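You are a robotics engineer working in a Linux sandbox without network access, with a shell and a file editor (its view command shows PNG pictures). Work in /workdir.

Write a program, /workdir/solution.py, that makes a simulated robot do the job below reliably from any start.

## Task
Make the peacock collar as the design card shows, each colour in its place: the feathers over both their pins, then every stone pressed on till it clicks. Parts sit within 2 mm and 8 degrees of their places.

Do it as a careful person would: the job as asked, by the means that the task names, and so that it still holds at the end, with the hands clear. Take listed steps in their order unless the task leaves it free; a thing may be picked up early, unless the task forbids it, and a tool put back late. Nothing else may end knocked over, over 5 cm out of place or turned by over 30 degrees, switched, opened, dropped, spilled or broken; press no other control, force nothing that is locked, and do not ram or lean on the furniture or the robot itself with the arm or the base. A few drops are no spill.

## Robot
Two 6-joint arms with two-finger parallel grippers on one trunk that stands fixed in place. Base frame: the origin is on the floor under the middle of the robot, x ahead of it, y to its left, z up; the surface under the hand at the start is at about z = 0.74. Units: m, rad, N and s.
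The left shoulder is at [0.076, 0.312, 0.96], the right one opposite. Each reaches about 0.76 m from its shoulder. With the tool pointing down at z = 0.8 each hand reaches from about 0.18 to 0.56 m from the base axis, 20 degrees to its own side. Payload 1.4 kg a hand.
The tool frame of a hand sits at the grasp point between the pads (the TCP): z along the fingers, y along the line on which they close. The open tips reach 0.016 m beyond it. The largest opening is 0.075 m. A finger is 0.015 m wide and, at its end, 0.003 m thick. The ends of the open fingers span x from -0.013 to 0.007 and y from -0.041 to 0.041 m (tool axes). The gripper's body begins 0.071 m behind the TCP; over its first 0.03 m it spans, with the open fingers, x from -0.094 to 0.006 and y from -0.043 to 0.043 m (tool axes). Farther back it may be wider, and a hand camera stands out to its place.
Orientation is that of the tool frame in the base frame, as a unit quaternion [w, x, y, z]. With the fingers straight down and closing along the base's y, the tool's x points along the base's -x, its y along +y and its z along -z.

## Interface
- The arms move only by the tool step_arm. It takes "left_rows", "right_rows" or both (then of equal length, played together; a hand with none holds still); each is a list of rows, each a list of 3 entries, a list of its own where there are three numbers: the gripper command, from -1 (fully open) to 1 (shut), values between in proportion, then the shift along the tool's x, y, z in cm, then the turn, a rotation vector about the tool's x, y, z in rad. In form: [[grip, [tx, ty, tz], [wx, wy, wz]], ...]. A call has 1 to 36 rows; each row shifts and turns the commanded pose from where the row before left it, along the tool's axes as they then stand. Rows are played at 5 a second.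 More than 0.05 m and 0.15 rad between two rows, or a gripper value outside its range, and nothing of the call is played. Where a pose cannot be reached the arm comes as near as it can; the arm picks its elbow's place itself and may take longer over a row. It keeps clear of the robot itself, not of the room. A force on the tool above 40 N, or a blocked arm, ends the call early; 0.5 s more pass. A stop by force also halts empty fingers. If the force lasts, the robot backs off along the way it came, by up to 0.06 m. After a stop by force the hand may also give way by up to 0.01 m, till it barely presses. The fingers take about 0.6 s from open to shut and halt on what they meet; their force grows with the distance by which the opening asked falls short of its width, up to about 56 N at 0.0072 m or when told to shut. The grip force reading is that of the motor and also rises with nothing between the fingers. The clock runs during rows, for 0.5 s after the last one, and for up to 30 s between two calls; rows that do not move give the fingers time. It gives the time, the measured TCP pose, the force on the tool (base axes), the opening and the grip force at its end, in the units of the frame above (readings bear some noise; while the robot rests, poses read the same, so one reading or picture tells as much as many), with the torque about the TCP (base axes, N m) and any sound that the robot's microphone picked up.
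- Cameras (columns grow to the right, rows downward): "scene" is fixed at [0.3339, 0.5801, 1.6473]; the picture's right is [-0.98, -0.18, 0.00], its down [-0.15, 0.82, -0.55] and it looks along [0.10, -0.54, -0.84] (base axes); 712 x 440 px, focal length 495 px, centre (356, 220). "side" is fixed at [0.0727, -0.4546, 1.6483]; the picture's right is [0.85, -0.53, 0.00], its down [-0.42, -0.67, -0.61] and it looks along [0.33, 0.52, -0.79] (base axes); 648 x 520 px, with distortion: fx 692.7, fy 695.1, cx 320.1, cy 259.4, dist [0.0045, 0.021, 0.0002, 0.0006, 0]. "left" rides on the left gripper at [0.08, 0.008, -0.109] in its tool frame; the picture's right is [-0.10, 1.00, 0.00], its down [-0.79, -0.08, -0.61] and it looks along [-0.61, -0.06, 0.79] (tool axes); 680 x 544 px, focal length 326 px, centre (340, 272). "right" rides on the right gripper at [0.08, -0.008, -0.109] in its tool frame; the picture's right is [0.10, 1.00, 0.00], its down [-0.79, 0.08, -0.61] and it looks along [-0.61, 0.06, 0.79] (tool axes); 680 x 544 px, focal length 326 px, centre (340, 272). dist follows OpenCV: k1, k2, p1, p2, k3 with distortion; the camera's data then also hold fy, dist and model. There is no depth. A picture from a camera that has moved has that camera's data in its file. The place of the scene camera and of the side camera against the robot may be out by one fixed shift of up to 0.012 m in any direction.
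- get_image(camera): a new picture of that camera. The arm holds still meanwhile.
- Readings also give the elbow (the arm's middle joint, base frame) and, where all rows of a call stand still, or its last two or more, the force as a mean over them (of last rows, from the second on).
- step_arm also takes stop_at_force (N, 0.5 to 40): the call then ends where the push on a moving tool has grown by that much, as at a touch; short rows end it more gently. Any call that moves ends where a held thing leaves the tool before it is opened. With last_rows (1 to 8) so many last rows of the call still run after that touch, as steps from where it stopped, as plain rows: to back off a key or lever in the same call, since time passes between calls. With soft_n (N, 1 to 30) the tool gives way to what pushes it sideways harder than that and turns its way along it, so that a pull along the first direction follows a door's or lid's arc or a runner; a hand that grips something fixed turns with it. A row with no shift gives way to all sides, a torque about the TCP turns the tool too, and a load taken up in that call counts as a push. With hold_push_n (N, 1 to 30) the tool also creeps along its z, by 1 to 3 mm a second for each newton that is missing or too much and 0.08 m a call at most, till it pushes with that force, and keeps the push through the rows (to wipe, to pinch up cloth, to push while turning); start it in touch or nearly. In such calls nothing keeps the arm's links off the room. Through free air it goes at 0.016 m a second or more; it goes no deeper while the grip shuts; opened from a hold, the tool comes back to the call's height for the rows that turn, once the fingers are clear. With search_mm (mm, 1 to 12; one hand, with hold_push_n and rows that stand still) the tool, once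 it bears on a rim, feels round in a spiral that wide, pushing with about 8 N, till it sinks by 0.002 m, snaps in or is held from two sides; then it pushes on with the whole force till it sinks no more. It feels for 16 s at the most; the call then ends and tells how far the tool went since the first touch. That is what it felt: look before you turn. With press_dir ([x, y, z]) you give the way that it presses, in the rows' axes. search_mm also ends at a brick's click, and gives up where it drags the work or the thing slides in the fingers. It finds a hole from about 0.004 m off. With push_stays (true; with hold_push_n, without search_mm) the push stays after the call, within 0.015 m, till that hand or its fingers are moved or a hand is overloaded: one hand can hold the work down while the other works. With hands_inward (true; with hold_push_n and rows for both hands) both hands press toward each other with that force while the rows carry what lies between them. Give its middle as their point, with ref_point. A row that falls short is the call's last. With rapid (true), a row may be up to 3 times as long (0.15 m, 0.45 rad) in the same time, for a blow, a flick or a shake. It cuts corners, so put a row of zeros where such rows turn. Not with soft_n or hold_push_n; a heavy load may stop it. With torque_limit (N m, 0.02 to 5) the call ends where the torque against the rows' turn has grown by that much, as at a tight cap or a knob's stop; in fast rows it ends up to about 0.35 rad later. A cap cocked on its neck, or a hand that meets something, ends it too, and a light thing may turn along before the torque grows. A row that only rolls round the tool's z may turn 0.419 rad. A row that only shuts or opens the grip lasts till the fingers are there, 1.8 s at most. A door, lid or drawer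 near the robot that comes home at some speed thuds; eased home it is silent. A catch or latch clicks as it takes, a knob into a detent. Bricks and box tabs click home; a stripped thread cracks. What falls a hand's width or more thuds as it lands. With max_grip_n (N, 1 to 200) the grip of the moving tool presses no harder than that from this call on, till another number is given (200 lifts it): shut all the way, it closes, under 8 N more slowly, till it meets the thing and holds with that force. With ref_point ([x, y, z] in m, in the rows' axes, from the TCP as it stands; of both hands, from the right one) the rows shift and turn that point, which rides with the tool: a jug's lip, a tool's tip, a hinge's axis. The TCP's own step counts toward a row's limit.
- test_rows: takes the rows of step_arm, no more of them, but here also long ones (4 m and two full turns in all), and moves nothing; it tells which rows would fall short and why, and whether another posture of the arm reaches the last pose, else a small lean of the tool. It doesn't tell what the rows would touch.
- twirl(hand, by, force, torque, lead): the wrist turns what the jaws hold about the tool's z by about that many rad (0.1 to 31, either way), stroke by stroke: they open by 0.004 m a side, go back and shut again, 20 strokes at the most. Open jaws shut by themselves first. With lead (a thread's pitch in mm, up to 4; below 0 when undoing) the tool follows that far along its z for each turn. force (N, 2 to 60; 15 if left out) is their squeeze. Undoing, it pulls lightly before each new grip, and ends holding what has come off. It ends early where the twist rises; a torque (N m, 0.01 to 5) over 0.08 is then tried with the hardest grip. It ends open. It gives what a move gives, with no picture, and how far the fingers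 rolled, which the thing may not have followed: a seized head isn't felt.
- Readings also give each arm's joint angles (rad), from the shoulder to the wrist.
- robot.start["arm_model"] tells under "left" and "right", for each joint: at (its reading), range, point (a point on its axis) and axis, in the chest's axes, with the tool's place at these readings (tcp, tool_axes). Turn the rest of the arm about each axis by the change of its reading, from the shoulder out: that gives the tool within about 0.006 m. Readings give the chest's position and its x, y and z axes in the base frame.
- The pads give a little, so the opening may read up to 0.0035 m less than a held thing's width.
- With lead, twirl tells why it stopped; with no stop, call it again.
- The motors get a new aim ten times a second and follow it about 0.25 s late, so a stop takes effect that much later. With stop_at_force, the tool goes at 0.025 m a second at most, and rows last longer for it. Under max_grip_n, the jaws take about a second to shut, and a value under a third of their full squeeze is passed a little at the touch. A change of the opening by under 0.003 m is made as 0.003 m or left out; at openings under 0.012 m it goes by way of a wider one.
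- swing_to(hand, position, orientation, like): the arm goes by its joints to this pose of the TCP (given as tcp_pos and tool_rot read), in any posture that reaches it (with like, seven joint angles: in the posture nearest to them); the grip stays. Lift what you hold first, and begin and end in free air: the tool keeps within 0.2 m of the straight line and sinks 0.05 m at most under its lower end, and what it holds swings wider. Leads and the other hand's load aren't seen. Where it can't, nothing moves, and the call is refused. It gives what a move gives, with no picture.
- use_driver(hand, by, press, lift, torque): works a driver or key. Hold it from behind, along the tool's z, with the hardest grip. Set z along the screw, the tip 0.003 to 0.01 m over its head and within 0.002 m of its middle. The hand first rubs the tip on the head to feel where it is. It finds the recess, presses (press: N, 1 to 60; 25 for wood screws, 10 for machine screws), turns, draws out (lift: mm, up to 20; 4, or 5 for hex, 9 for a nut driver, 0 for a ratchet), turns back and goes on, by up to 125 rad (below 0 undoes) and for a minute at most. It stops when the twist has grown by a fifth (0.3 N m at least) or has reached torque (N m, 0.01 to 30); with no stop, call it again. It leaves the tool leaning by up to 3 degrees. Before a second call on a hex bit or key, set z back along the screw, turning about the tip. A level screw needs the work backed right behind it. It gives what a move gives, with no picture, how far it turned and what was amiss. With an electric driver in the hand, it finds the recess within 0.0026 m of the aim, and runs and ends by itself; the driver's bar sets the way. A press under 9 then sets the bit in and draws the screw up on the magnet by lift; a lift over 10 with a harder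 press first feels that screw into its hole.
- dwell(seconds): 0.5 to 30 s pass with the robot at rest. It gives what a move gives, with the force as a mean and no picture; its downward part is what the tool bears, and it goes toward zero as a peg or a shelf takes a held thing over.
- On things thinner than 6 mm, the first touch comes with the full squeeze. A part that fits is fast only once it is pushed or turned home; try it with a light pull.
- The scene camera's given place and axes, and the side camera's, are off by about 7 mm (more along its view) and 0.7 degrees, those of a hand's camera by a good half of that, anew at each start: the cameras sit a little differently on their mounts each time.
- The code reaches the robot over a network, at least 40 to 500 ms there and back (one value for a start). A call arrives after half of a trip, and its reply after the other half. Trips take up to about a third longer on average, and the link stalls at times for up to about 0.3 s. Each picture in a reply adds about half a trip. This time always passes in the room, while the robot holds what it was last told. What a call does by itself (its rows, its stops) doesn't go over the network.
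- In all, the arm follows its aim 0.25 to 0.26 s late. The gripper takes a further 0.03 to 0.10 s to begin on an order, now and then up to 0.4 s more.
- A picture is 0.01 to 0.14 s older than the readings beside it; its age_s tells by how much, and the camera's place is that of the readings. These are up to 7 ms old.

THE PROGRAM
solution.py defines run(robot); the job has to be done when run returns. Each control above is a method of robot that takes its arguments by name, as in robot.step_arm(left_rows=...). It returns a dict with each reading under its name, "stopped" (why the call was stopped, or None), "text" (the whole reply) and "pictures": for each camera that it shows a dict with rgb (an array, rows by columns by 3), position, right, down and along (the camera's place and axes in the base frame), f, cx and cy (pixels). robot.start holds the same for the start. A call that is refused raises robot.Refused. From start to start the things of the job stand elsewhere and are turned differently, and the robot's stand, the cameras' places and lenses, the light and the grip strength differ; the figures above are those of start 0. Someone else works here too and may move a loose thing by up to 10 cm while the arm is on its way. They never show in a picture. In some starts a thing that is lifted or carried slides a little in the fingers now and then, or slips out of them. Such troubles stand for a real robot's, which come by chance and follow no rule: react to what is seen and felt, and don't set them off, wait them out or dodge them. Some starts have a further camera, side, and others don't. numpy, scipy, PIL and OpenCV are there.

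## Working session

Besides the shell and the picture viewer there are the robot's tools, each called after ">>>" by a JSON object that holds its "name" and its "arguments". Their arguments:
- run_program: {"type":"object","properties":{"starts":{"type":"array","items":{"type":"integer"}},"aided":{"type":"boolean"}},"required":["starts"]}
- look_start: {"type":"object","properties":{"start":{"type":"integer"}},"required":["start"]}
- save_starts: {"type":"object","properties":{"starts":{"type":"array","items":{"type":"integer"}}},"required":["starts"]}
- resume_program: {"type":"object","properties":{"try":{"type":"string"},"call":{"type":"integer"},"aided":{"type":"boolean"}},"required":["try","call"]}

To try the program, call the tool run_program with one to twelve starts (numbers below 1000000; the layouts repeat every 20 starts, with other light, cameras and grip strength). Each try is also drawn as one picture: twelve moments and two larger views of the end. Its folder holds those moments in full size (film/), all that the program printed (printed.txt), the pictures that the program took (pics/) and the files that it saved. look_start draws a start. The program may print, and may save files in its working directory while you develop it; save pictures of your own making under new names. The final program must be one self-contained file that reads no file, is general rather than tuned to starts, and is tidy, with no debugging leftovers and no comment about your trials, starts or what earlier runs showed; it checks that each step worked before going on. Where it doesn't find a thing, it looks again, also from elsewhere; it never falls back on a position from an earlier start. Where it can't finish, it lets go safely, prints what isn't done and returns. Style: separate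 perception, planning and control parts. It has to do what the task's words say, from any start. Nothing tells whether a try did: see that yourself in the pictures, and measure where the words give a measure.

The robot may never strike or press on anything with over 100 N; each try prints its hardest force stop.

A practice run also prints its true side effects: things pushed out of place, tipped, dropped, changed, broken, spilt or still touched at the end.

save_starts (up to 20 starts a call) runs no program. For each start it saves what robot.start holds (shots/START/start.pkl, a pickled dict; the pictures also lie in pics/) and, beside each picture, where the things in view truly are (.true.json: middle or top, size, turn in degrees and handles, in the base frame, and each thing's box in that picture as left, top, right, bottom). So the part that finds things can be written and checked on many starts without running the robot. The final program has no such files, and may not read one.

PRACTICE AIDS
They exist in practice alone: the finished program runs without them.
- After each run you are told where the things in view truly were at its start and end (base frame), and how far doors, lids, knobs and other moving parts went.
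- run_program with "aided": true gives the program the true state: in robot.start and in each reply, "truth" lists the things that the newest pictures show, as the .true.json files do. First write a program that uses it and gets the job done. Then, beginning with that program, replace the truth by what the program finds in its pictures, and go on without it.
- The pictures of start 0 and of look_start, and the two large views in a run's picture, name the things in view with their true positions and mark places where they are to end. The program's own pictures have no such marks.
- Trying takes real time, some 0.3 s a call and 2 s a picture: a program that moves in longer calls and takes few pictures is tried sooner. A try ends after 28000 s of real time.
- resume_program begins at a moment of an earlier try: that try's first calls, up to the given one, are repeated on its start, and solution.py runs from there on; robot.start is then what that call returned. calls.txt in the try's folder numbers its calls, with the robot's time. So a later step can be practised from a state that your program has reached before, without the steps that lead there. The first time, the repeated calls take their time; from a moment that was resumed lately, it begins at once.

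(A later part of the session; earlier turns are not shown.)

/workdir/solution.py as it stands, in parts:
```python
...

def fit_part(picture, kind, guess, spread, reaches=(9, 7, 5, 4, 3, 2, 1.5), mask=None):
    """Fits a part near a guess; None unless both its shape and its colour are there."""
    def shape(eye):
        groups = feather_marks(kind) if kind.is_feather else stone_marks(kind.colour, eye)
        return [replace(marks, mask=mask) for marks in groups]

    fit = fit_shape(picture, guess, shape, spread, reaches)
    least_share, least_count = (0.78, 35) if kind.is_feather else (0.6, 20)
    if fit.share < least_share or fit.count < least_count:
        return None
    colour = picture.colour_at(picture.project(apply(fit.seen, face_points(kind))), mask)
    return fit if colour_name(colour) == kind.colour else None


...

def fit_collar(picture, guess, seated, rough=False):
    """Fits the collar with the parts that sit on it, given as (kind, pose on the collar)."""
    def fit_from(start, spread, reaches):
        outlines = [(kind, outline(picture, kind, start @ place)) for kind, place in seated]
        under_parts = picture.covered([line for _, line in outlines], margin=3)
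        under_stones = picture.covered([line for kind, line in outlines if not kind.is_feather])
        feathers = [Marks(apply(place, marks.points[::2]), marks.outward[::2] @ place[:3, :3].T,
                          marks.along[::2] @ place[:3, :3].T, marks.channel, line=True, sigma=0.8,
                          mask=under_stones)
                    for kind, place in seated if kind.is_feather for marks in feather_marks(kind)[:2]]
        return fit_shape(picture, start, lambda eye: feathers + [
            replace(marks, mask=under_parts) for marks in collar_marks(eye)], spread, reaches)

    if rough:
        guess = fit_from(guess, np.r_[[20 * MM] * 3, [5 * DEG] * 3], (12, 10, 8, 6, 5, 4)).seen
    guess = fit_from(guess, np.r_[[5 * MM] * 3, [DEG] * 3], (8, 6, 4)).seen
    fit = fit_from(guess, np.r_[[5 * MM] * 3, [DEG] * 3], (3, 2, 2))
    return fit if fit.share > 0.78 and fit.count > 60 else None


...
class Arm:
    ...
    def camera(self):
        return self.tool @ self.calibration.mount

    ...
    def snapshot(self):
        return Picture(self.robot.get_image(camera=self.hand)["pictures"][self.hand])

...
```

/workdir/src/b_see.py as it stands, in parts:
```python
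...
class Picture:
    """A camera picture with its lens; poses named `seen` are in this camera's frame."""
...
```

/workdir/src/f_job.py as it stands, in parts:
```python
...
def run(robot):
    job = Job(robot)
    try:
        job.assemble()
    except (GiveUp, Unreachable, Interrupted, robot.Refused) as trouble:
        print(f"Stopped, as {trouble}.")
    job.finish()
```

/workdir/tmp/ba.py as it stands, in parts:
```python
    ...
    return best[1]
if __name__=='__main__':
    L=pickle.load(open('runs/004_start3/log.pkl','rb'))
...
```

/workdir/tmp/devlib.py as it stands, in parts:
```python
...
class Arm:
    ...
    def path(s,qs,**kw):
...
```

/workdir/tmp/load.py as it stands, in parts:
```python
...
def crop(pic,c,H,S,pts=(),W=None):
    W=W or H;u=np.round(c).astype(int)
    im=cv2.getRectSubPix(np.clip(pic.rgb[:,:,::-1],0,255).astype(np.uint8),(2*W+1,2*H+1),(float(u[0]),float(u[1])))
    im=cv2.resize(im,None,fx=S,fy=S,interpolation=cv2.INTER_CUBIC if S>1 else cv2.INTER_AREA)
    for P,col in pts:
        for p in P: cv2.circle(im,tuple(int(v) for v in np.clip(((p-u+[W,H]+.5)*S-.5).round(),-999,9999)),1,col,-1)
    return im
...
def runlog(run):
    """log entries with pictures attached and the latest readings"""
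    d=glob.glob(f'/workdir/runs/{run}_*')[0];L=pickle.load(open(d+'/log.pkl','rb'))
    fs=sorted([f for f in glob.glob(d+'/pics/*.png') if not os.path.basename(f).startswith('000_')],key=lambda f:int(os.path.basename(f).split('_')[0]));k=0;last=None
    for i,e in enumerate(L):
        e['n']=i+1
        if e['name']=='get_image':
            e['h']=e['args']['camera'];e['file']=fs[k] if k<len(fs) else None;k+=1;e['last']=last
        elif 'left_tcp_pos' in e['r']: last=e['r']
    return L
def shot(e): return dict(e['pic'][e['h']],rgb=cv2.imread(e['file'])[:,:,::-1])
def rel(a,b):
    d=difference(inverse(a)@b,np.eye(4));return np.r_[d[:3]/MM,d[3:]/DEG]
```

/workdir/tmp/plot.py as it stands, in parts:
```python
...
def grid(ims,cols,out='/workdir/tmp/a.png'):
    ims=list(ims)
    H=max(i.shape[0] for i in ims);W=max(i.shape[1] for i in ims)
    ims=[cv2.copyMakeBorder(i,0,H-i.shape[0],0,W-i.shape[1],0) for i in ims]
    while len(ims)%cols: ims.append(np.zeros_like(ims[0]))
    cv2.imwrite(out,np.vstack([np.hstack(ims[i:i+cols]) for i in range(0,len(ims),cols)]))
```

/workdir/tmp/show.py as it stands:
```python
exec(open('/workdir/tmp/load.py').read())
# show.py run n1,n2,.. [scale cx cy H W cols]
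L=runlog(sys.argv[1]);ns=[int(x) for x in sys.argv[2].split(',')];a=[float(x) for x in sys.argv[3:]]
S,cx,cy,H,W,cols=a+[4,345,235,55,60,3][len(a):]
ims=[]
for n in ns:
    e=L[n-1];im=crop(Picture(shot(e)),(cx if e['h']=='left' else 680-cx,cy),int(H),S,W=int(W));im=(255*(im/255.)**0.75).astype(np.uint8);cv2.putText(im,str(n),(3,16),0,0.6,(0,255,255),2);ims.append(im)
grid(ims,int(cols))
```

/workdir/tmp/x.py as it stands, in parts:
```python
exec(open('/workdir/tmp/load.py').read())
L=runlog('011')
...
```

```bash
cd /workdir; cat > tmp/n.sh <<'E'
#!/bin/bash
# n.sh run start from to [nomove]
f=/workdir/runs/$1_start$2/notes.txt
awk -F'[][]' -v a=${3:-0} -v b=${4:-99999} '{if ($0 ~ /^\[[0-9]+\]/) n=$2} n>=a && n<=b' $f | sed 's/array(//g; s/np.float64//g' | { if [ -n "$5" ]; then grep -v '  move '; else cat; fi; } | cut -c1-190
E
chmod +x tmp/n.sh; tmp/n.sh 012 5 0 57 | tail -75; tmp/n.sh 012 12
```

```text
[25]   move left dq [-3.5  1.8 -1.3  1.8 -4.7 -4.7] dx [ 0.   0.6 -0.2] lag [  3.7  15.2   7.7 -13.7   8.3   5.9] F 0.7
[26]   collar 1.0 227 [-4.7  3.6 -5.7  0.5  0.4 -0.1]
[26]     green feather 1.0 92 [458.4 135.7 755.8  -0.4  -0.2  -3.1]
[26]     green feather 1.0 92 [461.3 186.5 755.9  -0.4  -0.3  -3.2]
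[26]     green stone 1.0 38 [374.1 193.4 758.   -0.4  -0.5   7.7]
[26]     teal feather 1.0 92 [467.3 291.2 756.1  -0.3  -0.2  -3.1]
[26]     blue stone 1.0 38 [371.2 144.  758.2  -0.4  -0.4   9.1]
[26]     purple feather 1.0 92 [464.1 240.3 756.5  -0.3  -0.2  -3. ]
[26]     orange stone 1.0 38 [376.7 238.  758.1  -0.3  -0.5  -3.9]
[26]     teal stone 0.98 58 [355.3 289.5 756.3  -0.4  -0.5   6.3]
[27]   move left dq [ 5.3  6.2  0.3 -1.5  0.9  1.8] dx [-0.4 -1.2 -1.6] lag [  4.2  14.9   7.8 -13.9   8.9   6.5] F 0.5
[28]   collar 0.99 391 [ 1.3 -1.2  2.7 -0.  -0.4 -0.1]
[28]     green feather 1.0 92 [459.1 135.3 755.1   0.1  -0.   -3. ]
[28]     green feather 1.0 92 [462.1 186.2 755.2   0.1  -0.   -3.1]
[28]     green stone 1.0 59 [376.8 193.5 752.8  -0.1   0.1   8.7]
[28]     teal stone 1.0 59 [356.  290.2 755.   -0.    0.6  -4.1]
[28]     blue stone 1.0 59 [373.  143.2 754.1   0.3   0.6   5.8]
[28]     purple feather 1.0 92 [464.7 240.2 755.9   0.2  -0.   -3.1]
[28]     blue stone 0.97 57 [318.2 146.3 753.2   0.3   0.6  -0.8]
[28]     orange stone 0.9 53 [324.3 242.3 752.6   0.4  -0.3  -4. ]
[28]     orange stone 0.88 52 [379.1 238.8 753.6   0.3   0.   -6.2]
[28] == left purple feather on ray 1 try 1 from [464.7 240.2 755.9]
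[29]   move left dq [-0.2 -8.3 10.2 -4.2 -3.  -2.9] dx [-1.3 -0.1  1. ] lag [  3.5  14.1   7.8 -13.8   8.8   6.2] F 0.5
[30]     green feather 1.0 92 [457.  136.  752.6   0.2   0.1  -3. ]
[30]     green feather 1.0 86 [459.8 187.1 753.1   0.1   0.2  -3.1]
[30]     teal feather 1.0 92 [465.7 291.8 754.1   0.2   0.2  -3.1]
[30]     purple feather 1.0 92 [462.8 241.  753.7   0.1   0.2  -3.1]
[30]     green stone 0.96 22 [373.4 194.3 754.1  -0.4   0.4  -4.5]
[31]   move left dq [-0.9  2.4 -4.4  3.3 -4.3  0.4] dx [ 0.3 -0.4  0. ] lag [  3.5  15.1   6.8 -13.2   9.2   6.6] F 0.6
[32]   before grip 1.0 92 [0.1 0.6 0.3] [ 0.3 -1.  -0.3  0.1 -0.  -0. ]
[33]   width 0.0259 59.8 [-0.1  0.  -0.3  0.   0.   0. ]
[35]   move left dq [ 3.1 -2.3  6.9 -7.4  3.   1.4] dx [-0.7 -0.5 -0.6] lag [  3.6  14.8   7.4 -13.6   9.7   6.6] F 1.2
[36]   held (1.0, 92, [ 0.3,  0.1, -0.1,  0.3, -0.2, -0.9])) (1.0, 92, [ 0.3,  0.1, -0.1,  0.3, -0.2, -0.9]))
[36]   collar 0.97 86 [ 0.9 -1.5  1.3 -0.1  0.2  0. ]
[37]   move left dq [  0.4 -21.5  -9.3  26.1   1.9  -0.5] dx [ 0.7 -0.4 11.1] lag [  3.3  15.1   6.5 -12.7   9.3   6.4] F 3.8
[38]   held (1.0, 92, [-0., -0.,  0., -0.,  0.,  0.])) (1.0, 92, [-0., -0.,  0., -0.,  0.,  0.]))
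[38]   collar 0.98 92 [ 0.1  0.2 -0.7  0.1  0.2  0. ]
[38]   PART-SLOT [ 0.5  0.8 10.2  0.4 -0.1 -0.1] probe [0. 0.] lead [0. 0. 0.]
[39]   move left dq [  0.4 -22.5  -8.2  23.7  -0.   -0.4] dx [ 0.8 -0.9 11.2] lag [  3.3  15.1   6.5 -12.7   9.3   6.4] F 4.5
[40]   held (1.0, 92, [ 0.,  0., -0.,  0., -0., -0.])) (1.0, 92, [ 0.,  0., -0.,  0., -0., -0.]))
[40]   collar 0.97 90 [-0.  -0.3 -0.3  0.   0.1 -0. ]
[40]   PART-SLOT [ 0.4  0.6  9.9  0.4 -0.3 -0.1] probe [0. 0.] lead [-0.3  0.3  0. ]
[41]   move left dq [  2.3 -23.6  -6.7  22.1   3.8   2.3] dx [ 0.7 -1.1 11.4] lag [  3.3  15.1   6.5 -12.7   9.3   6.4] F 4.3
[42]   held (1.0, 92, [-0.,  0.,  0., -0.,  0.,  0.])) (1.0, 92, [-0.,  0.,  0., -0.,  0., -0.]))
[42]   collar 0.98 90 [-0.3 -0.4 -0.1  0.   0.2 -0. ]
[42]   PART-SLOT [ 0.3  0.6 10.   0.7 -0.1  0. ] probe [0. 0.] lead [-0.5  0.4  0. ]
[43]   move left dq [  2.1 -20.2 -18.5  27.9   4.    4. ] dx [ 2.3 -2.3 12.5] lag [  3.3  15.1   6.5 -12.7   9.3   6.4] F 6.2
[44]   held (1.0, 92, [-0.1, -0. ,  0.1, -0.2,  0. ,  0. ])) (1.0, 92, [-0.1, -0. ,  0.1, -0.2,  0. ,  0. ]))
[44]   collar 0.97 94 [-0.4 -0.5 -0.3  0.1  0.3 -0. ]
[44]   PART-SLOT [ 0.2  2.  11.4  0.7 -0.2  0.2] probe [-1.  0.] lead [-0.7  0.6  0. ]
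[45]   move left dq [  4.7 -20.5 -15.1  29.8   5.5   5.2] dx [ 0.5 -2.  12. ] lag [  3.3  15.1   6.5 -12.7   9.3   6.4] F 9.4
[46]   held (1.0, 92, [ 0. , -0. , -0. , -0.1, -0. ,  0. ])) (1.0, 92, [ 0. , -0. , -0. , -0.1, -0. ,  0. ]))
[46]   collar 0.97 90 [-0.3 -0.1 -0.7 -0.1  0.3  0.1]
[46]   PART-SLOT [ 1.8 -0.6 11.3  0.6  0.1 -0. ] probe [1. 0.] lead [-1.6  1.2  0. ]
[47]   move left dq [  0.6 -23.8 -10.4  34.6   1.3  -0.6] dx [-0.3  0.2 12.4] lag [  3.3  15.1   6.5 -12.7   9.3   6.4] F 7.8
[48]   held (1.0, 92, [-0. , -0. ,  0. , -0.1, -0. ,  0. ])) (1.0, 92, [-0. , -0. ,  0.1, -0.1, -0. ,  0. ]))
[48]   collar 0.98 83 [-0.8 -0.8 -0.2 -0.   0.2 -0.1]
[48]   PART-SLOT [-2.7  0.1 11.2  0.1  0.1  0. ] probe [0. 1.] lead [-1.2  1.6  0. ]
[49]   move left dq [  2.3 -23.3 -14.6  29.    0.1   1.6] dx [ 1.1 -2.2 12.9] lag [  3.3  15.1   6.5 -12.7   9.3   6.4] F 8.4
[50]   held (1.0, 92, [ 0. ,  0. , -0. ,  0.1, -0. ,  0. ])) (1.0, 92, [ 0. ,  0. , -0. ,  0.1, -0. ,  0. ]))
[50]   collar 0.96 89 [-0.4 -0.8  0.  -0.1  0.3  0. ]
[50]   PART-SLOT [ 1.3 -0.1 11.5  0.7 -0.2 -0. ] probe [ 0. -1.] lead [-0.7  0.3  0. ]
[51]   move left dq [  3.9 -20.3 -16.2  40.1   6.7   2.6] dx [-0.6 -0.3 12.3] lag [  3.3  15.1   6.5 -12.7   9.3   6.4] F 11.3
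[52]   held (1.0, 92, [ 0.1, -0. , -0.1, -0. , -0.2,  0. ])) (1.0, 92, [ 0.1, -0. , -0.1, -0. , -0.3,  0. ]))
[52]   collar 0.96 79 [-0.3 -0.2 -0.2 -0.2  0.2  0. ]
[52]   PART-SLOT [-2.8 -1.4 11.2  0.2  0.3 -0.1] probe [-2.  0.] lead [-1.1  0.9  0. ]
[53]   move left dq [  0.9 -23.1  -8.9  20.7   5.4   0.2] dx [ 2.1 -1.  11.7] lag [  3.3  15.1   6.5 -12.7   9.3   6.4] F 8.6
[54]   held (1.0, 92, [-0. , -0. ,  0. , -0.1,  0. ,  0. ])) (1.0, 92, [-0. , -0. ,  0.1, -0.1,  0. ,  0. ]))
[54]   collar 0.95 96 [-1.1  0.1 -1.2  0.   0.4  0. ]
[54]   PART-SLOT [ 2.6  3.  11.4  1.  -0.2 -0. ] probe [2. 0.] lead [-0.3  0.5  0. ]
[55]   move left dq [  1.8 -22.1 -13.3  41.2   2.3   2.4] dx [-1.3  0.5 12.4] lag [  3.3  15.1   6.5 -12.7   9.3   6.4] F 7.0
[56]   held (1.0, 92, [ 0.1, -0. , -0.1, -0. , -0.1,  0. ])) (1.0, 92, [ 0.1, -0. , -0.1, -0. , -0.2,  0. ]))
[56]   collar 0.98 80 [-0.8 -1.  -0.3 -0.1  0.3 -0. ]
[56]   PART-SLOT [-2.3 -2.4 11.2  0.   0.2  0.1] probe [0. 0.] lead [-1.7  0.8  0. ]
[57]   move left dq [-4.4  2.6  0.4 -0.9 -5.1 -5.2] dx [-0.2  0.4 -0.7] lag [  3.3  15.1   6.5 -12.7   9.3   6.4] F 1.4
[1]   move left dq [ 2.1  8.2  1.1 -8.6 -1.6  1. ] dx [ 1.8  0.6 -2.2] lag [  3.5  16.    7.5 -13.    7.    6. ] F 0.5
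[2]   move right dq [-1.6 -3.7  0.  -7.2 -4.6 -2.8] dx [1.2 1.2 1.7] lag [  3.5 -16.    7.5 -13.    7.    6. ] F 2.2
[3] found collar right 0.9812646370023419 419 [549.7 -40.1 758.6   0.    0.    6.1]
[4]   move right dq [-1.2 -1.9  4.6 -6.1  0.4  1.9] dx [ 0.6 -0.3 -0.2] lag [  4.   16.    7.5 -10.6   8.5   6.9] F 0.8
[5]   collar 0.98 391 [ -5.6 -13.6  -1.5  -1.1   0.4  -0.2]
[6]   move right dq [-1.4 -1.7  1.5 -1.9 -0.5  4.3] dx [ 0.3 -0.4  0.5] lag [ 4.3 16.6  6.3 -9.1  8.4  6.5] F 1.3
[7]   collar 0.98 390 [ 0.3 -0.8  0.1 -0.1 -0.4  0.1]
[8]   move right dq [-1.5  4.4 -0.2 -2.8 -4.3  2.7] dx [ 0.2  0.2 -2. ] lag [ 4.6 17.   6.  -8.7  8.5  5.6] F 0.9
[9]   collar 0.98 403 [-0.2 -0.1 -0.2 -0.1  0.  -0.2]
[10]   move right dq [-3.4 -1.1 -2.7  2.1 -0.   0.9] dx [ 0.7 -1.4  1.3] lag [  4.9 -14.8   6.1  -8.2   9.3   5.1] F 0.9
[11] card None
[12]   move right dq [-0.4 -0.4  1.5  0.  -1.  -0.2] dx [-0.2 -0.2 -0.5] lag [  5.3 -14.5   6.5  -8.5   9.3   5. ] F 0.8
[13] card None
[14]   move right dq [-2.6 -1.5 -3.9  7.4  1.7  0.2] dx [-0.5 -1.7  1.1] lag [  5.4 -14.4   6.3  -8.5   9.4   5. ] F 1.9
[15] card None
[16]   move right dq [ 0.2  4.6 -1.5  2.3  1.6  1. ] dx [ 0.1 -0.  -1.6] lag [ 5.7 16.2  6.8 -9.4  9.2  5. ] F 1.0
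[17] card None
[18]   move right dq [ 1.2  1.7  6.8 -9.  -1.7 -3.1] dx [ 0.5  0.1 -2.1] lag [ 5.7 15.4  6.9 -9.7  9.   4.9] F 0.9
```

```bash
cd /workdir; python3 - <<'E'
import re
s=open('tmp/load.py').read()
s=s.replace("d=glob.glob(f'/workdir/runs/{run}_*')[0]","d=glob.glob(f'/workdir/runs/{run}_*' if ':' not in run else '/workdir/runs/'+run.replace(':','_start'))[0]")
open('tmp/load.py','w').write(s)
E
python3 tmp/show.py 012:12 11,13,15,17 0.9 340 272 271 339 2; tmp/n.sh 012 0 228 260; for s in 0 1 2 4; do echo START $s; grep -E 'try [2-9]|INTERR|STOP|-> False|no collar|None$|HEARD [^s]' runs/012_start$s/notes.txt | cut -c1-200; done
```

```text
[228]   HEARD snap
[228]   press 18 [-0.3, -0.4, 16.2] [-1.  9. -3.  2. -2.  2.] [-1.  -0.6 -3.5]
[233]   collar 0.99 292 [0.4 0.3 1.4 0.2 0.1 0.1]
[233]   sits? orange stone on ray 9 0.85 50 [ 0.2 -0.  -0.1 -0.1 -1.1  3.3]
[233]    -> True
[233] == right teal stone on the band's right stud try 1 from [ 424.2 -216.6  754.9]
[234]   move right dq [-1.8  8.2 -0.8 -3.2 -0.3 -2.6] dx [-0.  -0.8 -2.6] lag [ 4.6 12.5  8.3 -9.4  7.7  6.7] F 2.5
[235]     teal stone 0.97 57 [ 428.3 -214.8  751.7    0.    -0.2   -3.3]
[236]   move right dq [-1.9  2.   0.3  2.6 -1.9  0.7] dx [-1.  -0.6 -0.9] lag [ 4.8 11.5  8.4 -9.   7.7  7. ] F 0.6
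[237]   part gone
[238]    -> False
[238] == right teal stone on the band's right stud try 2 from [ 425.5 -215.6  754.8]
[239]   move right dq [ 0.1 -0.6  9.3 -9.1  2.1 -3.3] dx [-1.2 -0.8 -1.6] lag [ 5.1 11.2  8.3 -9.3  7.9  6.9] F 0.8
[240]     teal stone 0.97 57 [ 428.2 -214.7  751.7    0.1   -0.5   -5.1]
[241]   move right dq [ 3.9  0.   4.2 -4.4  3.1  7.7] dx [-1.   1.1 -0.7] lag [ 5.1 11.3  7.3 -8.3  7.7  7.3] F 1.3
[242]   before grip 0.76 45 [-2.1  1.  -0.2] [ 1.6  0.3 -0.5  0.3 -0.5 -0.1]
[243]   move right dq [ 1.   5.3 -2.6  1.1 -0.3  2.8] dx [-0.3  0.5 -1.4] lag [ 4.6 11.3  6.8 -7.8  7.3  6.4] F 0.9
[244]   before grip 0.83 49 [ 0.8  0.9 -0.7] [-0.7 -0.3 -0.7  0.3 -1.1 -0.1]
[245]   width 0.015 55.7 [-0.9  0.   0.6  0.   0.   0. ]
[247]   move right dq [ -2.9  13.  -21.3  11.9   0.3  -2.6] dx [ 1.7 -1.1 -1.2] lag [ 4.4 10.7  7.1 -7.9  7.3  6. ] F 0.4
[248]   held (0.64, 25, [ 0.2,  0.1,  0.3, -0. , -4.2, -0. ])) (0.64, 25, [ 0.2,  0. ,  0.7, -0. , -6.8,  0. ]))
[248]   collar 0.98 198 [-0.6  0.1 -1.5 -0.1  0.2  0.1]
[249]   move right dq [  -3.5   41.5 -107.5   59.8    0.4   -2.2] dx [4.5 0.2 6.1] lag [ 4.8  9.7  8.1 -8.9  7.3  6.4] F 5.6
[250]   held (0.69, 27, [ 0.7, -0.2, -0.4,  0.1, -0.4,  0. ])) (0.7, 28, [ 2.4, -0.2, -1.8,  0.1, -1.2,  0. ]))
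[250]   collar 0.93 177 [ 0.3  0.3  0.4  0.1 -0.1  0.1]
[250]   PART-SLOT [ 4.3 -2.4  3.8  0.  -0.6 -0.1] probe [0. 0.] lead [0. 0. 0.]
[250] Traceback (most recent call last):
  File "solution.py", line 1487, in run
    try: _run(_Proxy(robot))
         ~~~~^^^^^^^^^^^^^^^
  File "solution.py", line 1463, in run
    job.finish()
    ~~~~~~~~~~^^
  File "solution.py", line 1451, in finish
    self.arm.park()
    ~~~~~~~~~~~~~^^
  File "solution.py", line 1045, in park
    self.move(pose((0.22, 0.47 * self.side, 0.95), tool_axes(0.6 * self.side, 0.1)), CLEAR_Z)
    ~~~~~~~~~^^^^^^^^^^^^^^^^^^^^^^^^^^^^^^^^^^^^^^^^^^^^^^^^^^^^^^^^^^^^^^^^^^^^^^^^^^^^^^^^
  File "solution.py", line 1002, in move
    path += self.line(path[-1], shifted(here, rise * UP), step=0.015)
            ~~~~~~~~~^^^^^^^^^^^^^^^^^^^^^^^^^^^^^^^^^^^^^^^^^^^^^^^^
  File "solution.py", line 925, in line
    path.append(self.solve(pose(frame[:3, 3] + part * change[:3],
                ~~~~~~~~~~^^^^^^^^^^^^^^^^^^^^^^^^^^^^^^^^^^^^^^^
                                rotation(part * change[3:]) @ frame[:3, :3]), path[-1]))
                                ^^^^^^^^^^^^^^^^^^^^^^^^^^^^^^^^^^^^^^^^^^^^^^^^^^^^^^^
  File "solution.py", line 916, in solve
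    raise Unreachable(f"the {self.hand} hand does not reach {target[:3, 3].round(3)}")
<run_path>.Unreachable: the right hand does not reach [ 0.5 -0.   0.8]

START 0
[178]   HEARD pop
[238]    -> False
[238] == right teal stone on the band's right stud try 2 from [ 425.5 -215.6  754.8]
START 1
[38]   held None None
[38]   no collar
[41]   held None None
[43]   held None None
[43]   no collar
[48]   held None None
[119]   held None None
[121]   held None None
[153]   held None None
[181]   held None None
[183]   held None None
[226]   held None None
[228]   held None None
[230]   held None None
[232]   held None None
[234]   held None None
[243]    -> False
[248]    -> False
[248] == right teal stone on the band's right stud try 2 from [ 438.  -255.1  751.5]
[253]    -> False
[253] == right teal stone on the band's right stud try 3 from [ 437.5 -255.4  751.4]
[258]    -> False
[258] == right teal stone on the band's right stud try 4 from [ 438.5 -255.   751.6]
[266]   held None None
[268]   held None None
[328]   sits? orange stone on ray 3 None
[328]    -> False
[367]    -> False
[367] == left teal stone on the band's left stud try 2 from [400.4 335.2 753.9]
[372]    -> False
[372] == left teal stone on the band's left stud try 3 from [401.5 334.9 753.9]
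[377]    -> False
[377] == left teal stone on the band's left stud try 4 from [401.  335.3 753.9]
[382]    -> False
[382] == left teal stone on the band's left stud try 5 from [399.8 334.8 753.9]
[387]    -> False
[387] == left teal stone on the band's left stud try 6 from [399.8 334.8 753.9]
[394]    -> False
[408] == left orange stone on ray 3 try 2 from [506.8 112.6 748.4]
[410]    -> False
[410] == left orange stone on ray 3 try 3 from [428.4  49.5 754. ]
[412]    -> False
[413] == right orange stone on ray 9 try 2 from [ 440.6 -351.1  755.4]
[445] == left orange stone on ray 3 try 4 from [428.4  49.9 754. ]
[447]    -> False
[447] == left orange stone on ray 3 try 5 from [506.   95.4 754. ]
[449]    -> False
[450] == right orange stone on ray 3 try 6 from [ 511.9 -131.8  754. ]
[452]    -> False
[454]   sits? teal feather on ray 3 None
[456]   sits? teal feather on ray 3 None
[458]   sits? teal feather on ray 3 None
START 2
[111]   held None None
[113]   held None None
[143]   held None None
[145]   held None None
[183]   held None None
[185]   held None None
[187]   held None None
[219]   held None None
[221]   held None None
[255]   held None None
[257]   held None None
[303]    -> False
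[324] == left orange stone on ray 3 try 2 from [388.8 296.4 754.4]
[360]    -> False
[373] == right teal stone on the band's left stud try 2 from [526.6 -77.8 750.7]
[375]    -> False
[376] == left teal stone on the band's left stud try 3 from [416.8 348.8 754.6]
[378]    -> False
[392] == left teal stone on the band's left stud try 4 from [416.1 349.5 755. ]
[394]    -> False
[408] == left teal stone on the band's left stud try 5 from [415.6 349.  755.2]
[410]    -> False
[424] == left teal stone on the band's left stud try 6 from [415.9 349.4 755.3]
[426]    -> False
START 4
[82]   held None None
[117]   held None None
[175]   held None None
[177]   held None None
[211]   held None None
[213]   held None None
[223]    -> False
[239]   held (0.64, 27, array([-0.2,  0. ,  0.1,  0. ,  0.4,  0. ])) None
[246] == right orange stone on ray 9 try 2 from [ 368.  -430.6  755.3]
[359]   held None None
[361]   held (0.89, 33, array([-0.1, -0.1, -0.4,  0. , -1.6, -0. ])) None
[375]   held None None
[377]   held None None
[397]   no collar
[410]   sits? teal stone on the band's left stud None
```

View /workdir/tmp/a.png

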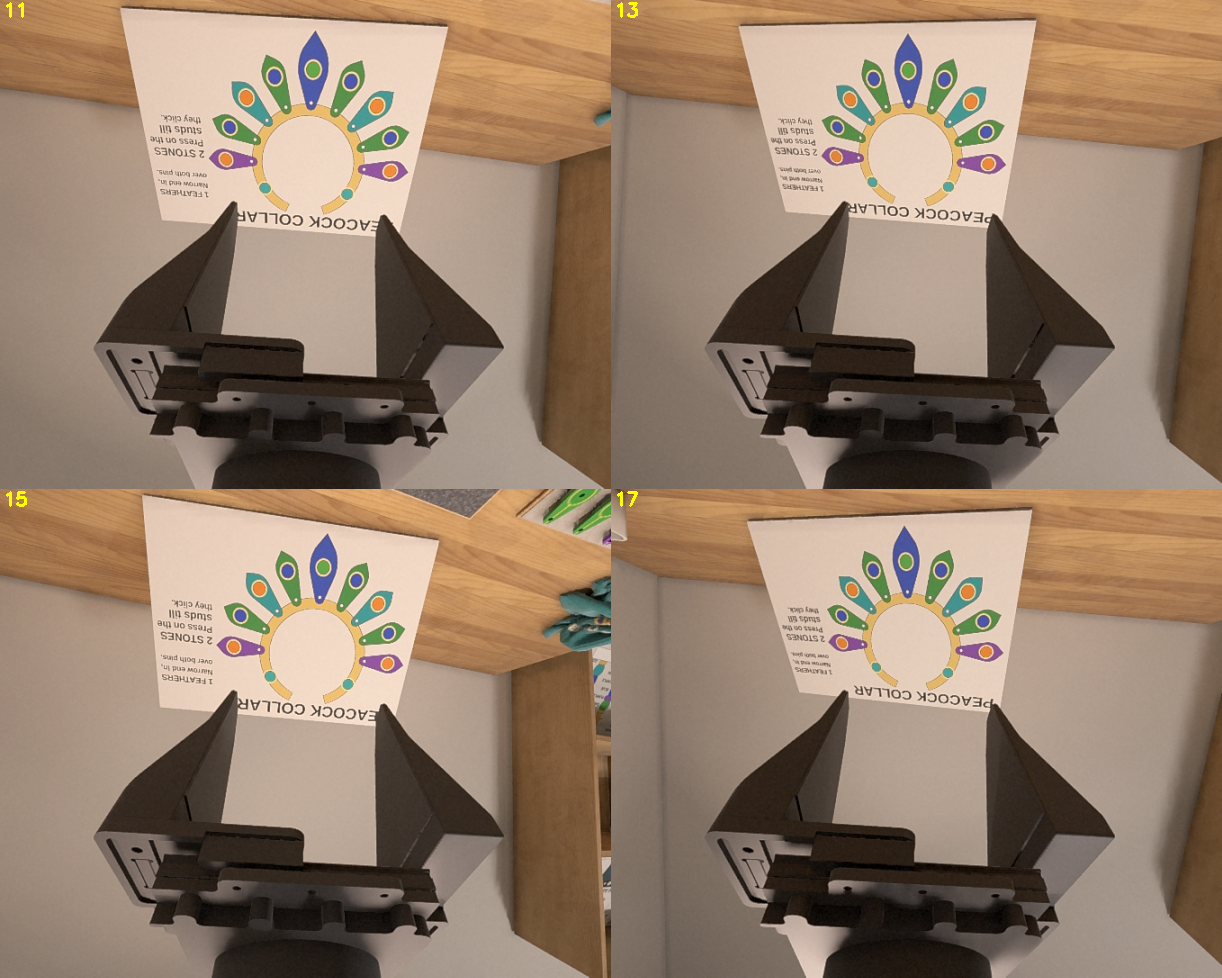

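```bash
cd /workdir; cat > tmp/show2.py <<'E'
exec(open('/workdir/tmp/load.py').read())
# show2.py "run:start/n,n run:start/n" [scale cx cy H W cols]
a=[float(x) for x in sys.argv[2:]]
S,cx,cy,H,W,cols=a+[4,345,235,55,60,3][len(a):]
ims=[]
for g in sys.argv[1].split():
    r,ns=g.split('/');L=runlog(r)
    for n in map(int,ns.split(',')):
        e=L[n-1];im=crop(Picture(shot(e)),(cx if e['h']=='left' else 680-cx,cy),int(H),S,W=int(W));im=(255*(im/255.)**0.8).astype(np.uint8);cv2.putText(im,f'{r}/{n}',(3,16),0,0.5,(0,255,255),1);ims.append(im)
grid(ims,int(cols))
E
python3 tmp/show2.py "012:1/38,41,119,153,181,226,247,266 012:2/111,143,183,219,255 012:4/82,117,175,211,359" 2.2 345 240 65 48 6
```

```text
(no output)
```

View /workdir/tmp/a.png

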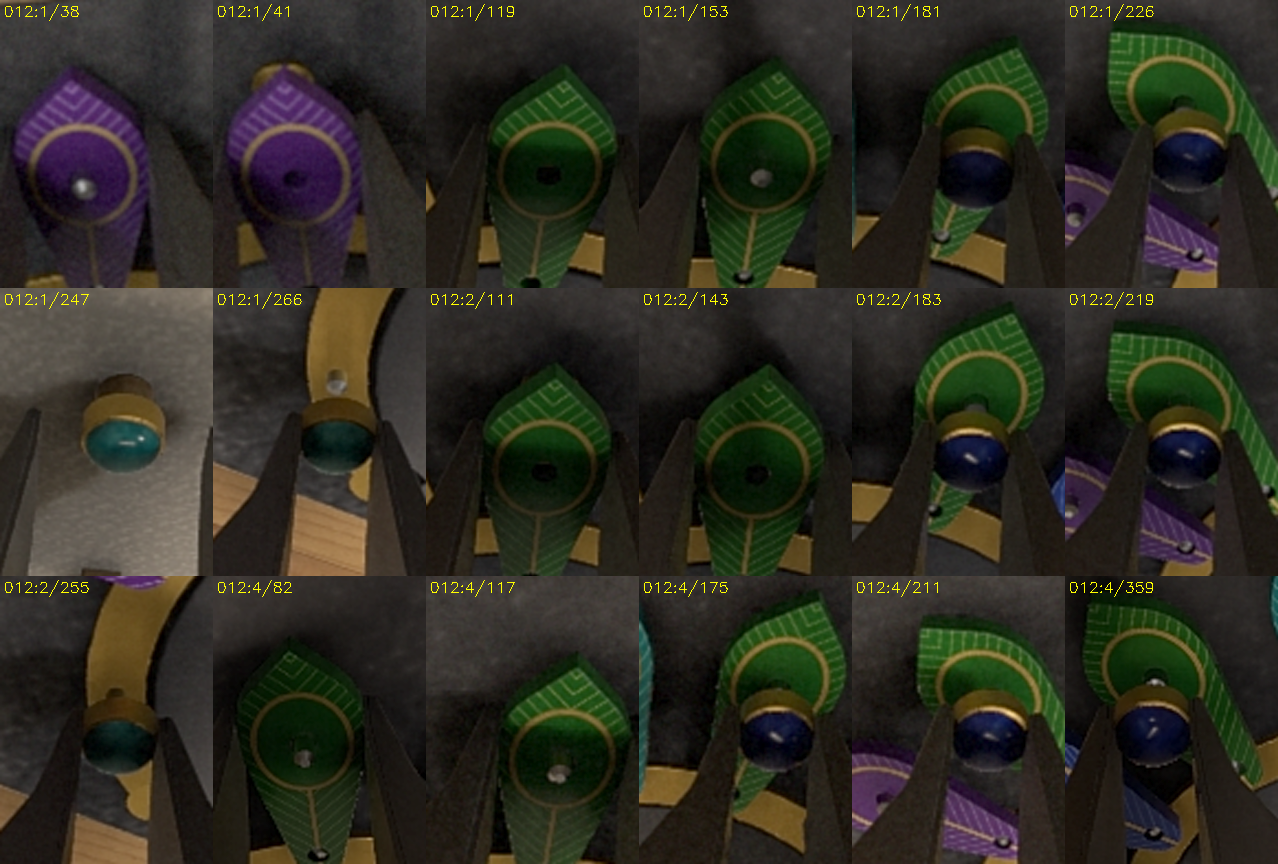

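```bash
cd /workdir; cat > tmp/stat.py <<'E'
exec(open('/workdir/tmp/load.py').read())
import collections
R=collections.defaultdict(list);cnt=collections.defaultdict(list)
for d in sorted(sum([glob.glob(f'runs/{r}_start*') for r in sys.argv[1:]],[])):
    if not os.path.exists(d+'/log.pkl'): continue
    L=pickle.load(open(d+'/log.pkl','rb'));seq=collections.defaultdict(list)
    for i,e in enumerate(L):
        k=e.get('keep',{})
        if 'off' in k: seq[k['kind'],k['slot']].append((i+1,rel(np.eye(4),k['off'])))
    for (kind,slot),v in seq.items():
        t=('large' if 'large' in kind else kind.split()[-1])+('_band' if 'band' in slot else '')
        cnt[t].append(len(v))
        for n,o in v: R[t,o[2]<3.2].append((d[5:],n,o))
for t,v in cnt.items(): print(t,np.bincount(v))
for (t,ok),v in sorted(R.items()):
    a=np.array([x[2] for x in v]);print(t,ok,len(a),'mean',a.mean(0),'sd',a.std(0))
    if not ok:
        for x in v[:30]: print('     ',*x)
E
python3 tmp/stat.py 011 012; tmp/n.sh 012 0 166 184 x; tmp/n.sh 012 1 310 330 x
```

```text
feather [ 0 32  7  0  0  0  1  0  0  0  1]
large [0 3 1 0 0 0 0 0 0 1]
stone [ 0 33  6  0  1]
stone_band [0 4 2 1]
feather False 22 mean [ 0.31 -0.08 10.89  0.13 -0.   -0.  ] sd [1.47 1.6  0.6  0.49 0.25 0.11]
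      011_start3 68 [ 1.54 -0.3  11.21  0.1  -0.01 -0.  ]
      011_start3 84 [ 0.71 -0.58 10.14  0.   -0.11 -0.21]
      012_start0 84 [ 0.95  0.54  9.89 -0.06 -0.48  0.22]
      012_start1 76 [ 1.71  1.02 11.45 -0.05  0.26  0.09]
      012_start2 52 [ 0.57  0.99 10.53  0.43 -0.03  0.16]
      012_start2 82 [ 0.42  0.53  9.93 -0.13  0.06  0.08]
      012_start2 143 [ 1.86 -0.65 11.06 -0.65 -0.27 -0.12]
      012_start2 159 [ 0.91 -2.89 11.27 -0.25  0.02 -0.06]
      012_start2 161 [-1.33  3.03 11.51  0.51  0.4  -0.16]
      012_start2 163 [ 0.9  -2.87 11.67 -0.66  0.01 -0.15]
      012_start2 165 [-1.55 -1.78 11.13 -0.73  0.64  0.09]
      012_start2 167 [ 0.66 -1.36 10.48 -0.62 -0.03  0.04]
      012_start5 38 [ 0.55  0.77 10.23  0.44 -0.13 -0.08]
      012_start5 40 [ 0.41  0.58  9.88  0.42 -0.29 -0.05]
      012_start5 42 [ 0.31  0.56  9.99  0.66 -0.13  0.01]
      012_start5 44 [ 0.21  2.03 11.37  0.68 -0.23  0.19]
      012_start5 46 [ 1.8  -0.6  11.25  0.63  0.05 -0.04]
      012_start5 48 [-2.68  0.1  11.22  0.12  0.08  0.02]
      012_start5 50 [ 1.31 -0.13 11.52  0.74 -0.24 -0.03]
      012_start5 52 [-2.79 -1.36 11.22  0.23  0.34 -0.07]
      012_start5 54 [ 2.6   3.02 11.37  1.01 -0.15 -0.03]
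      012_start5 56 [-2.29 -2.36 11.21  0.05  0.24  0.08]
feather True 40 mean [-0.08 -0.    0.32 -0.09 -0.02 -0.05] sd [0.49 0.3  0.48 0.23 0.24 0.19]
large False 9 mean [-0.06  0.04  8.14 -0.02 -0.55 -0.03] sd [0.76 1.08 0.36 0.25 0.32 0.12]
      011_start3 101 [ 0.62 -0.12  7.67  0.34 -0.85  0.01]
      011_start3 103 [-0.31 -0.56  8.   -0.47  0.16  0.  ]
      011_start3 105 [ 0.56  0.9   7.74 -0.02 -0.75 -0.15]
      011_start3 107 [-0.78  0.35  8.36 -0.12 -0.39 -0.01]
      011_start3 109 [-0.28 -2.23  8.25 -0.28 -0.32  0.12]
      011_start3 111 [ 0.47  1.64  7.94  0.19 -0.65  0.06]
      011_start3 113 [ 0.61 -0.9   8.27 -0.13 -0.44 -0.23]
      011_start3 115 [-1.73  0.56  8.09  0.3  -0.75 -0.17]
      012_start0 101 [ 0.33  0.72  8.94  0.04 -0.94  0.09]
large True 5 mean [ 1.13 -0.16 -0.37 -0.02 -0.66 -0.04] sd [0.46 0.23 0.85 0.13 0.14 0.25]
stone False 8 mean [-0.73 -0.08  4.82 -0.14 -0.79 -0.02] sd [2.04 0.95 0.69 0.16 0.77 0.18]
      012_start1 228 [ 1.73 -0.49  5.85 -0.16 -0.51 -0.09]
      012_start1 230 [ 0.21 -1.12  5.24 -0.23 -0.18  0.03]
      012_start1 232 [ 0.92  0.42  5.3  -0.34 -0.43 -0.1 ]
      012_start1 320 [-3.75 -0.15  5.34  0.02 -1.19  0.15]
      012_start2 185 [ 1.4  -0.17  3.92 -0.21 -0.2  -0.1 ]
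      012_start2 239 [-2.96 -1.55  4.81 -0.33 -0.51 -0.4 ]
      012_start4 300 [-0.41  1.57  4.16  0.1  -0.64  0.15]
      012_start4 325 [-2.97  0.84  3.92  0.05 -2.67  0.2 ]
stone True 41 mean [ 0.65  0.05  1.21  0.07 -0.94 -0.08] sd [0.79 0.51 0.78 0.22 0.55 0.42]
stone_band False 5 mean [ 0.35 -1.56  4.12  0.03 -0.86 -0.02] sd [2.63 2.07 0.25 0.03 0.39 0.13]
      011_start3 368 [-2.5   0.61  3.88  0.   -0.33  0.18]
      012_start0 250 [ 4.33 -2.37  3.82  0.   -0.61 -0.14]
      012_start4 235 [ 1.68 -3.24  4.41  0.06 -0.79 -0.14]
      012_start4 237 [ 0.85 -3.96  4.09  0.03 -1.1  -0.1 ]
      012_start4 395 [-2.6   1.17  4.38  0.07 -1.47  0.09]
stone_band True 6 mean [ 0.76  0.04  1.75 -0.06 -0.39  0.02] sd [1.12 0.19 0.72 0.18 0.23 0.28]
[167]     teal stone 1.0 36 [ 428.6 -214.8  753.8   -0.2   -0.4   -0.7]
[167]     blue stone 1.0 59 [ 425.2 -260.   755.8    0.1   -0.4   -2.4]
[167]     blue stone 0.97 57 [ 371.2 -213.4  756.5    0.1   -0.3    6. ]
[167]     orange stone 0.76 45 [ 425.1 -310.7  754.4   -0.4   -0.7   15. ]
[169]   before grip 1.0 59 [-0.9 -0.5  0.2] [ 0.2 -0.4 -0.3  0.1 -0.7 -0.1]
[170]   width 0.015 55.8 [2.3 0.  1.7 0.  0.  0. ]
[173]   held (0.97, 33, [ 0.3,  0.1,  0.4, -0. , -2.9, -0. ])) (0.97, 33, [-0.3,  0.1,  1.4, -0. , -4.4, -0. ]))
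[173]   collar 1.0 249 [-0.3  1.   1.2  0.3  0.1  0.3]
[175]   held (0.94, 32, [-0.1, -0. ,  0.4, -0. , -0.4, -0. ])) (1.0, 34, [-0.7, -0.1,  1.2, -0. , -0.6, -0. ]))
[175]   collar 1.0 231 [-0.2 -0.6 -0.1  0.   0.1  0.3]
[175]   PART-SLOT [ 0.8  0.   1.1 -0.1 -0.4 -0.3] probe [0. 0.] lead [0. 0. 0.]
[176]   press 12 [-0.8, -1.0, 10.6] [-4.  2.  1. -1. -1.  0.] [ 0.7 -1.5 -1.1]
[177]   HEARD snap
[177]   press 18 [0.6, -0.6, 19.3] [-2.  4.  5. -7. -1.  0.] [-0.  -1.  -2.9]
[178]   HEARD pop
[182]   collar 1.0 240 [ 0.4 -1.2  1.1  0.1  0.1  0.2]
[182]   sits? blue stone on ray 6 0.95 56 [ 1.2 -0.1  0.   0.2 -0.3 12.8]
[182]    -> True
[182] == right orange stone on ray 7 try 1 from [ 369.7 -307.7  753.8]
[184]     teal stone 1.0 59 [ 424.2 -217.3  755.7   -0.2   -0.1    8.3]
[184]     orange stone 0.85 50 [ 424.5 -311.5  753.    -0.1   -0.6   -4.6]
[184]     orange stone 0.81 48 [ 367.7 -309.6  754.5   -0.    -0.8   -3.5]
[310]   collar 0.99 321 [-0.7  0.8  0.8  0.   0.2  0.3]
[310]   sits? blue stone on ray 2 0.98 58 [ 0.6  0.3 -0.   0.5 -0.5 -0. ]
[310]    -> True
[310] == left orange stone on ray 3 try 1 from [370.3 284.1 753.5]
[312]     blue stone 1.0 59 [368.1 191.4 756.3  -0.1   0.2  -5.3]
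[312]     teal stone 0.97 57 [398.3 332.  757.7  -0.3   0.4   8.7]
[312]     orange stone 0.9 53 [370.2 283.8 755.1   0.5  -0.3   1.9]
[314]   before grip 0.93 55 [-0.4  1.  -0.5] [-0.4 -0.  -0.3 -0.1 -0.5  0.1]
[315]   width 0.0151 50.9 [1.3 0.  0.8 0.  0.  0. ]
[318]   held (0.92, 34, [-0. , -0. ,  0.2,  0. , -2.2, -0. ])) (0.92, 33, [-0.3, -0. ,  0.7,  0. , -2.9, -0. ]))
[318]   collar 0.99 212 [-0.  -0.4  0.9 -0.1 -0.1  0.4]
[320]   held (0.95, 35, [ 0.5,  0.1, -0.3, -0. , -1.7,  0. ])) (0.97, 36, [ 1.1,  0.1, -1.1,  0. , -2.4, -0. ]))
[320]   collar 0.99 192 [-0.6 -0.  -0.6  0.1  0.1  0. ]
[320]   PART-SLOT [-3.7 -0.2  5.3  0.  -1.2  0.1] probe [0. 0.] lead [0. 0. 0.]
[322]   held (0.95, 35, [-0.1, -0.1,  0.2,  0. , -0.5, -0. ])) (0.97, 36, [-0.3, -0.1,  0.6,  0. , -0.8,  0. ]))
[322]   collar 0.98 196 [-0.2  0.2 -0.1 -0.1  0.  -0.2]
[322]   PART-SLOT [ 0.2  0.3  2.2  0.2 -0.   0.2] probe [0. 0.] lead [ 1.8 -1.   0. ]
[323]   HEARD snap
[323]   press 12 [-0.3, 0.1, 13.4] [  0.   0.   9. -10.   0.   0.] [-0.4  0.3 -2.2]
[328]   collar 0.99 203 [-0.8  1.   0.7 -0.   0.1 -0.2]
[328]   sits? orange stone on ray 3 None
[328]    -> False
[328] == left blue stone on ray 4 try 1 from [369.6 189.4 753.5]
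[330]     green stone 1.0 59 [421.4 236.4 757.2  -0.3   0.6  11.5]
[330]     blue stone 0.92 54 [367.6 188.7 756.9  -0.    0.1   8.2]
```

```bash
cd /workdir; cat > tmp/replay.py <<'E'
# replay.py run:start -> tmp/db/<run>_<start>.pkl : the arguments of all fits of that run
import sys,pickle,glob,os,cv2,numpy as np
name=sys.argv[1];d='/workdir/runs/'+name.replace(':','_start');start=int(name.split(':')[1])
L=pickle.load(open(d+'/log.pkl','rb'))
fs=sorted([f for f in glob.glob(d+'/pics/*.png') if not os.path.basename(f).startswith('000_')],key=lambda f:int(os.path.basename(f).split('_')[0]))
class R:
    start=pickle.load(open(f'/workdir/shots/{start}/start.pkl','rb'));i=0;k=0
    class Refused(Exception):pass
    def __getattr__(s,n):
        def call(**k):
            e=L[s.i];s.i+=1;assert e['name']==n,(s.i,n,e['name'])
            r=dict(e['r'])
            if n=='get_image': h=k['camera'];r['pictures']={h:dict(e['pic'][h],rgb=cv2.imread(fs[s.k])[:,:,::-1].copy())};s.k+=1
            return r
        return call
os.makedirs('/tmp/rp/'+name,exist_ok=True);os.chdir('/tmp/rp/'+name)
g={'__name__':'sol'};import types;m=types.ModuleType('sol');sys.modules['sol']=m;g=m.__dict__
exec(compile(open(d+'/solution.py').read(),'sol','exec'),g)
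robot=R();DB=[];J=[]
init=g['Job'].__init__
def i2(s,r): init(s,r);J.append(s)
g['Job'].__init__=i2
look=g['Arm'].look
def l2(s):
    p=look(s);j=J[0];t=lambda k:k and (k.name,k.colour,k.large)
    DB.append(dict(n=robot.i,hand=s.hand,camera=p.camera.copy(),mount=s.calibration.mount,width=s.width,collar=s.calibration.collar,held=t(j.held),by=sys._getframe(1).f_code.co_name,
      filled=[i for i,x in enumerate(j.slots) if x.filled],design=[t(x.kind) for x in j.slots],fits=[],collars=[]));return p
g['Arm'].look=l2
fp=g['fit_part']
def f2(picture,kind,guess,spread,*a,**k):
    f=fp(picture,kind,guess,spread,*a,**k)
    DB[-1]['fits'].append(dict(by=sys._getframe(1).f_code.co_name,kind=(kind.name,kind.colour,kind.large),guess=guess,spread=spread,seen=f and f.seen,share=f and f.share));return f
g['fit_part']=f2
fc=g['fit_collar']
def c2(picture,guess,seated,rough=False):
    f=fc(picture,guess,seated,rough);DB[-1]['collars'].append(dict(guess=guess,rough=rough,seen=f and f.seen,share=f and f.share));return f
g['fit_collar']=c2
g['run'](robot)
os.makedirs('/workdir/tmp/db',exist_ok=True);pickle.dump(DB,open('/workdir/tmp/db/'+name+'.pkl','wb'));print(name,robot.i,len(L))
E
export OMP_NUM_THREADS=1 OPENBLAS_NUM_THREADS=1; time (echo 011:3 012:0 012:1 012:2 012:4 012:5 | xargs -n1 -P2 python3 tmp/replay.py 2>&1 | cut -c1-150 | tail -30); python3 - <<'E'
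import pickle
L=pickle.load(open('/workdir/runs/012_start0/log.pkl','rb'))
for e in L[175:180]: print(e['args'],e['r']['right_ft_force'],e['r']['right_tcp_pos'],e['r'].get('heard'),e['r']['right_torque'])
E
```

```text
Stopped, as the right hand does not reach [ 0.5 -0.   0.8].
Traceback (most recent call last):
  File "sol", line 1487, in run
  File "sol", line 1463, in run
  File "sol", line 1451, in finish
  File "sol", line 1045, in park
  File "sol", line 1002, in move
  File "sol", line 925, in line
  File "sol", line 916, in solve
sol.Unreachable: the right hand does not reach [ 0.5 -0.   0.8]

012:0 250 250
The collar is finished.
011:3 382 382
Not done: teal feather on ray 3, orange stone on ray 3, teal stone on the band's left stud
012:1 459 459
Not done: teal stone on the band's left stud
012:2 429 429
Stopped, as the purple feather on ray 1 does not go on.
Not done: purple feather on ray 1, green feather on ray 2, teal feather on ray 3, green feather on ray 4, large blue feather on ray 5, green feather o
012:5 57 57
The collar is finished.
012:4 413 413
{'right_rows': [[1.0, [0.6056786111788615, -0.08664103846024451, 1.2005204920155776], [-0.005525169872495162, 0.024862819790435475, -0.0012576842970093757]], [1.0, [0.6112368931514456, -0.08734445057794193, 1.1975510054021865], [-0.0057447138527280395, 0.02481269718933316, -0.0011285447273526813]], [1.0, [0.0, 0.0, 0.0], [0.0, 0.0, 0.0]]]} [-0.8, -1.0, 10.6] [0.3993, -0.0084, 0.7817] None [0.03, -0.04, 0.01]
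{'right_rows': [[1.0, [0.4051129775399509, 0.011896536361871712, 0.8457277893688109], [-0.0006720614319791653, 0.015047100270189049, 4.4548568739090275e-05]], [1.0, [0.4103089420213313, 0.011909136936671949, 0.8436639143787228], [-0.0006724811521916645, 0.015047066537821095, 4.75947227204198e-05]], [1.0, [0.0, 0.0, 0.0], [0.0, 0.0, 0.0]]]} [0.6, -0.6, 19.3] [0.3989, -0.0082, 0.7804] snap [-0.06, 0.07, -0.05]
{'right_rows': [[1.0, [-1.1002631285650766, -0.06714476579705031, -2.4256339392991877], [0.0014768220283785727, -0.04416266861481717, 0.0008601430704760417]], [1.0, [-1.0621420908364765, -0.06708511340870471, -2.439446549157298], [0.001517276842605894, -0.04416133142521892, 0.000864263245137407]]]} [1.3, 1.9, 1.5] [0.4006, -0.0083, 0.784] pop [0.04, 0.02, 0.01]
{'right_rows': [[1.0, [-0.1435227125827776, -0.1375958171916103, -0.3309010264708978], [0.00030370722140726254, -0.004007125706024692, 0.002975011512544869]]]} [-2.0, 0.6, 1.2] [0.401, -0.0085, 0.7845] None [-0.03, -0.04, -0.07]
{'right_rows': [[0.36, [0.0, 0.0, 0.0], [0.0, 0.0, 0.0]]]} [-1.1, -0.5, 0.9] [0.4009, -0.0083, 0.7841] None [0.02, -0.01, -0.02]
real	1m4.149s
user	2m2.389s
sys	0m1.356s
```

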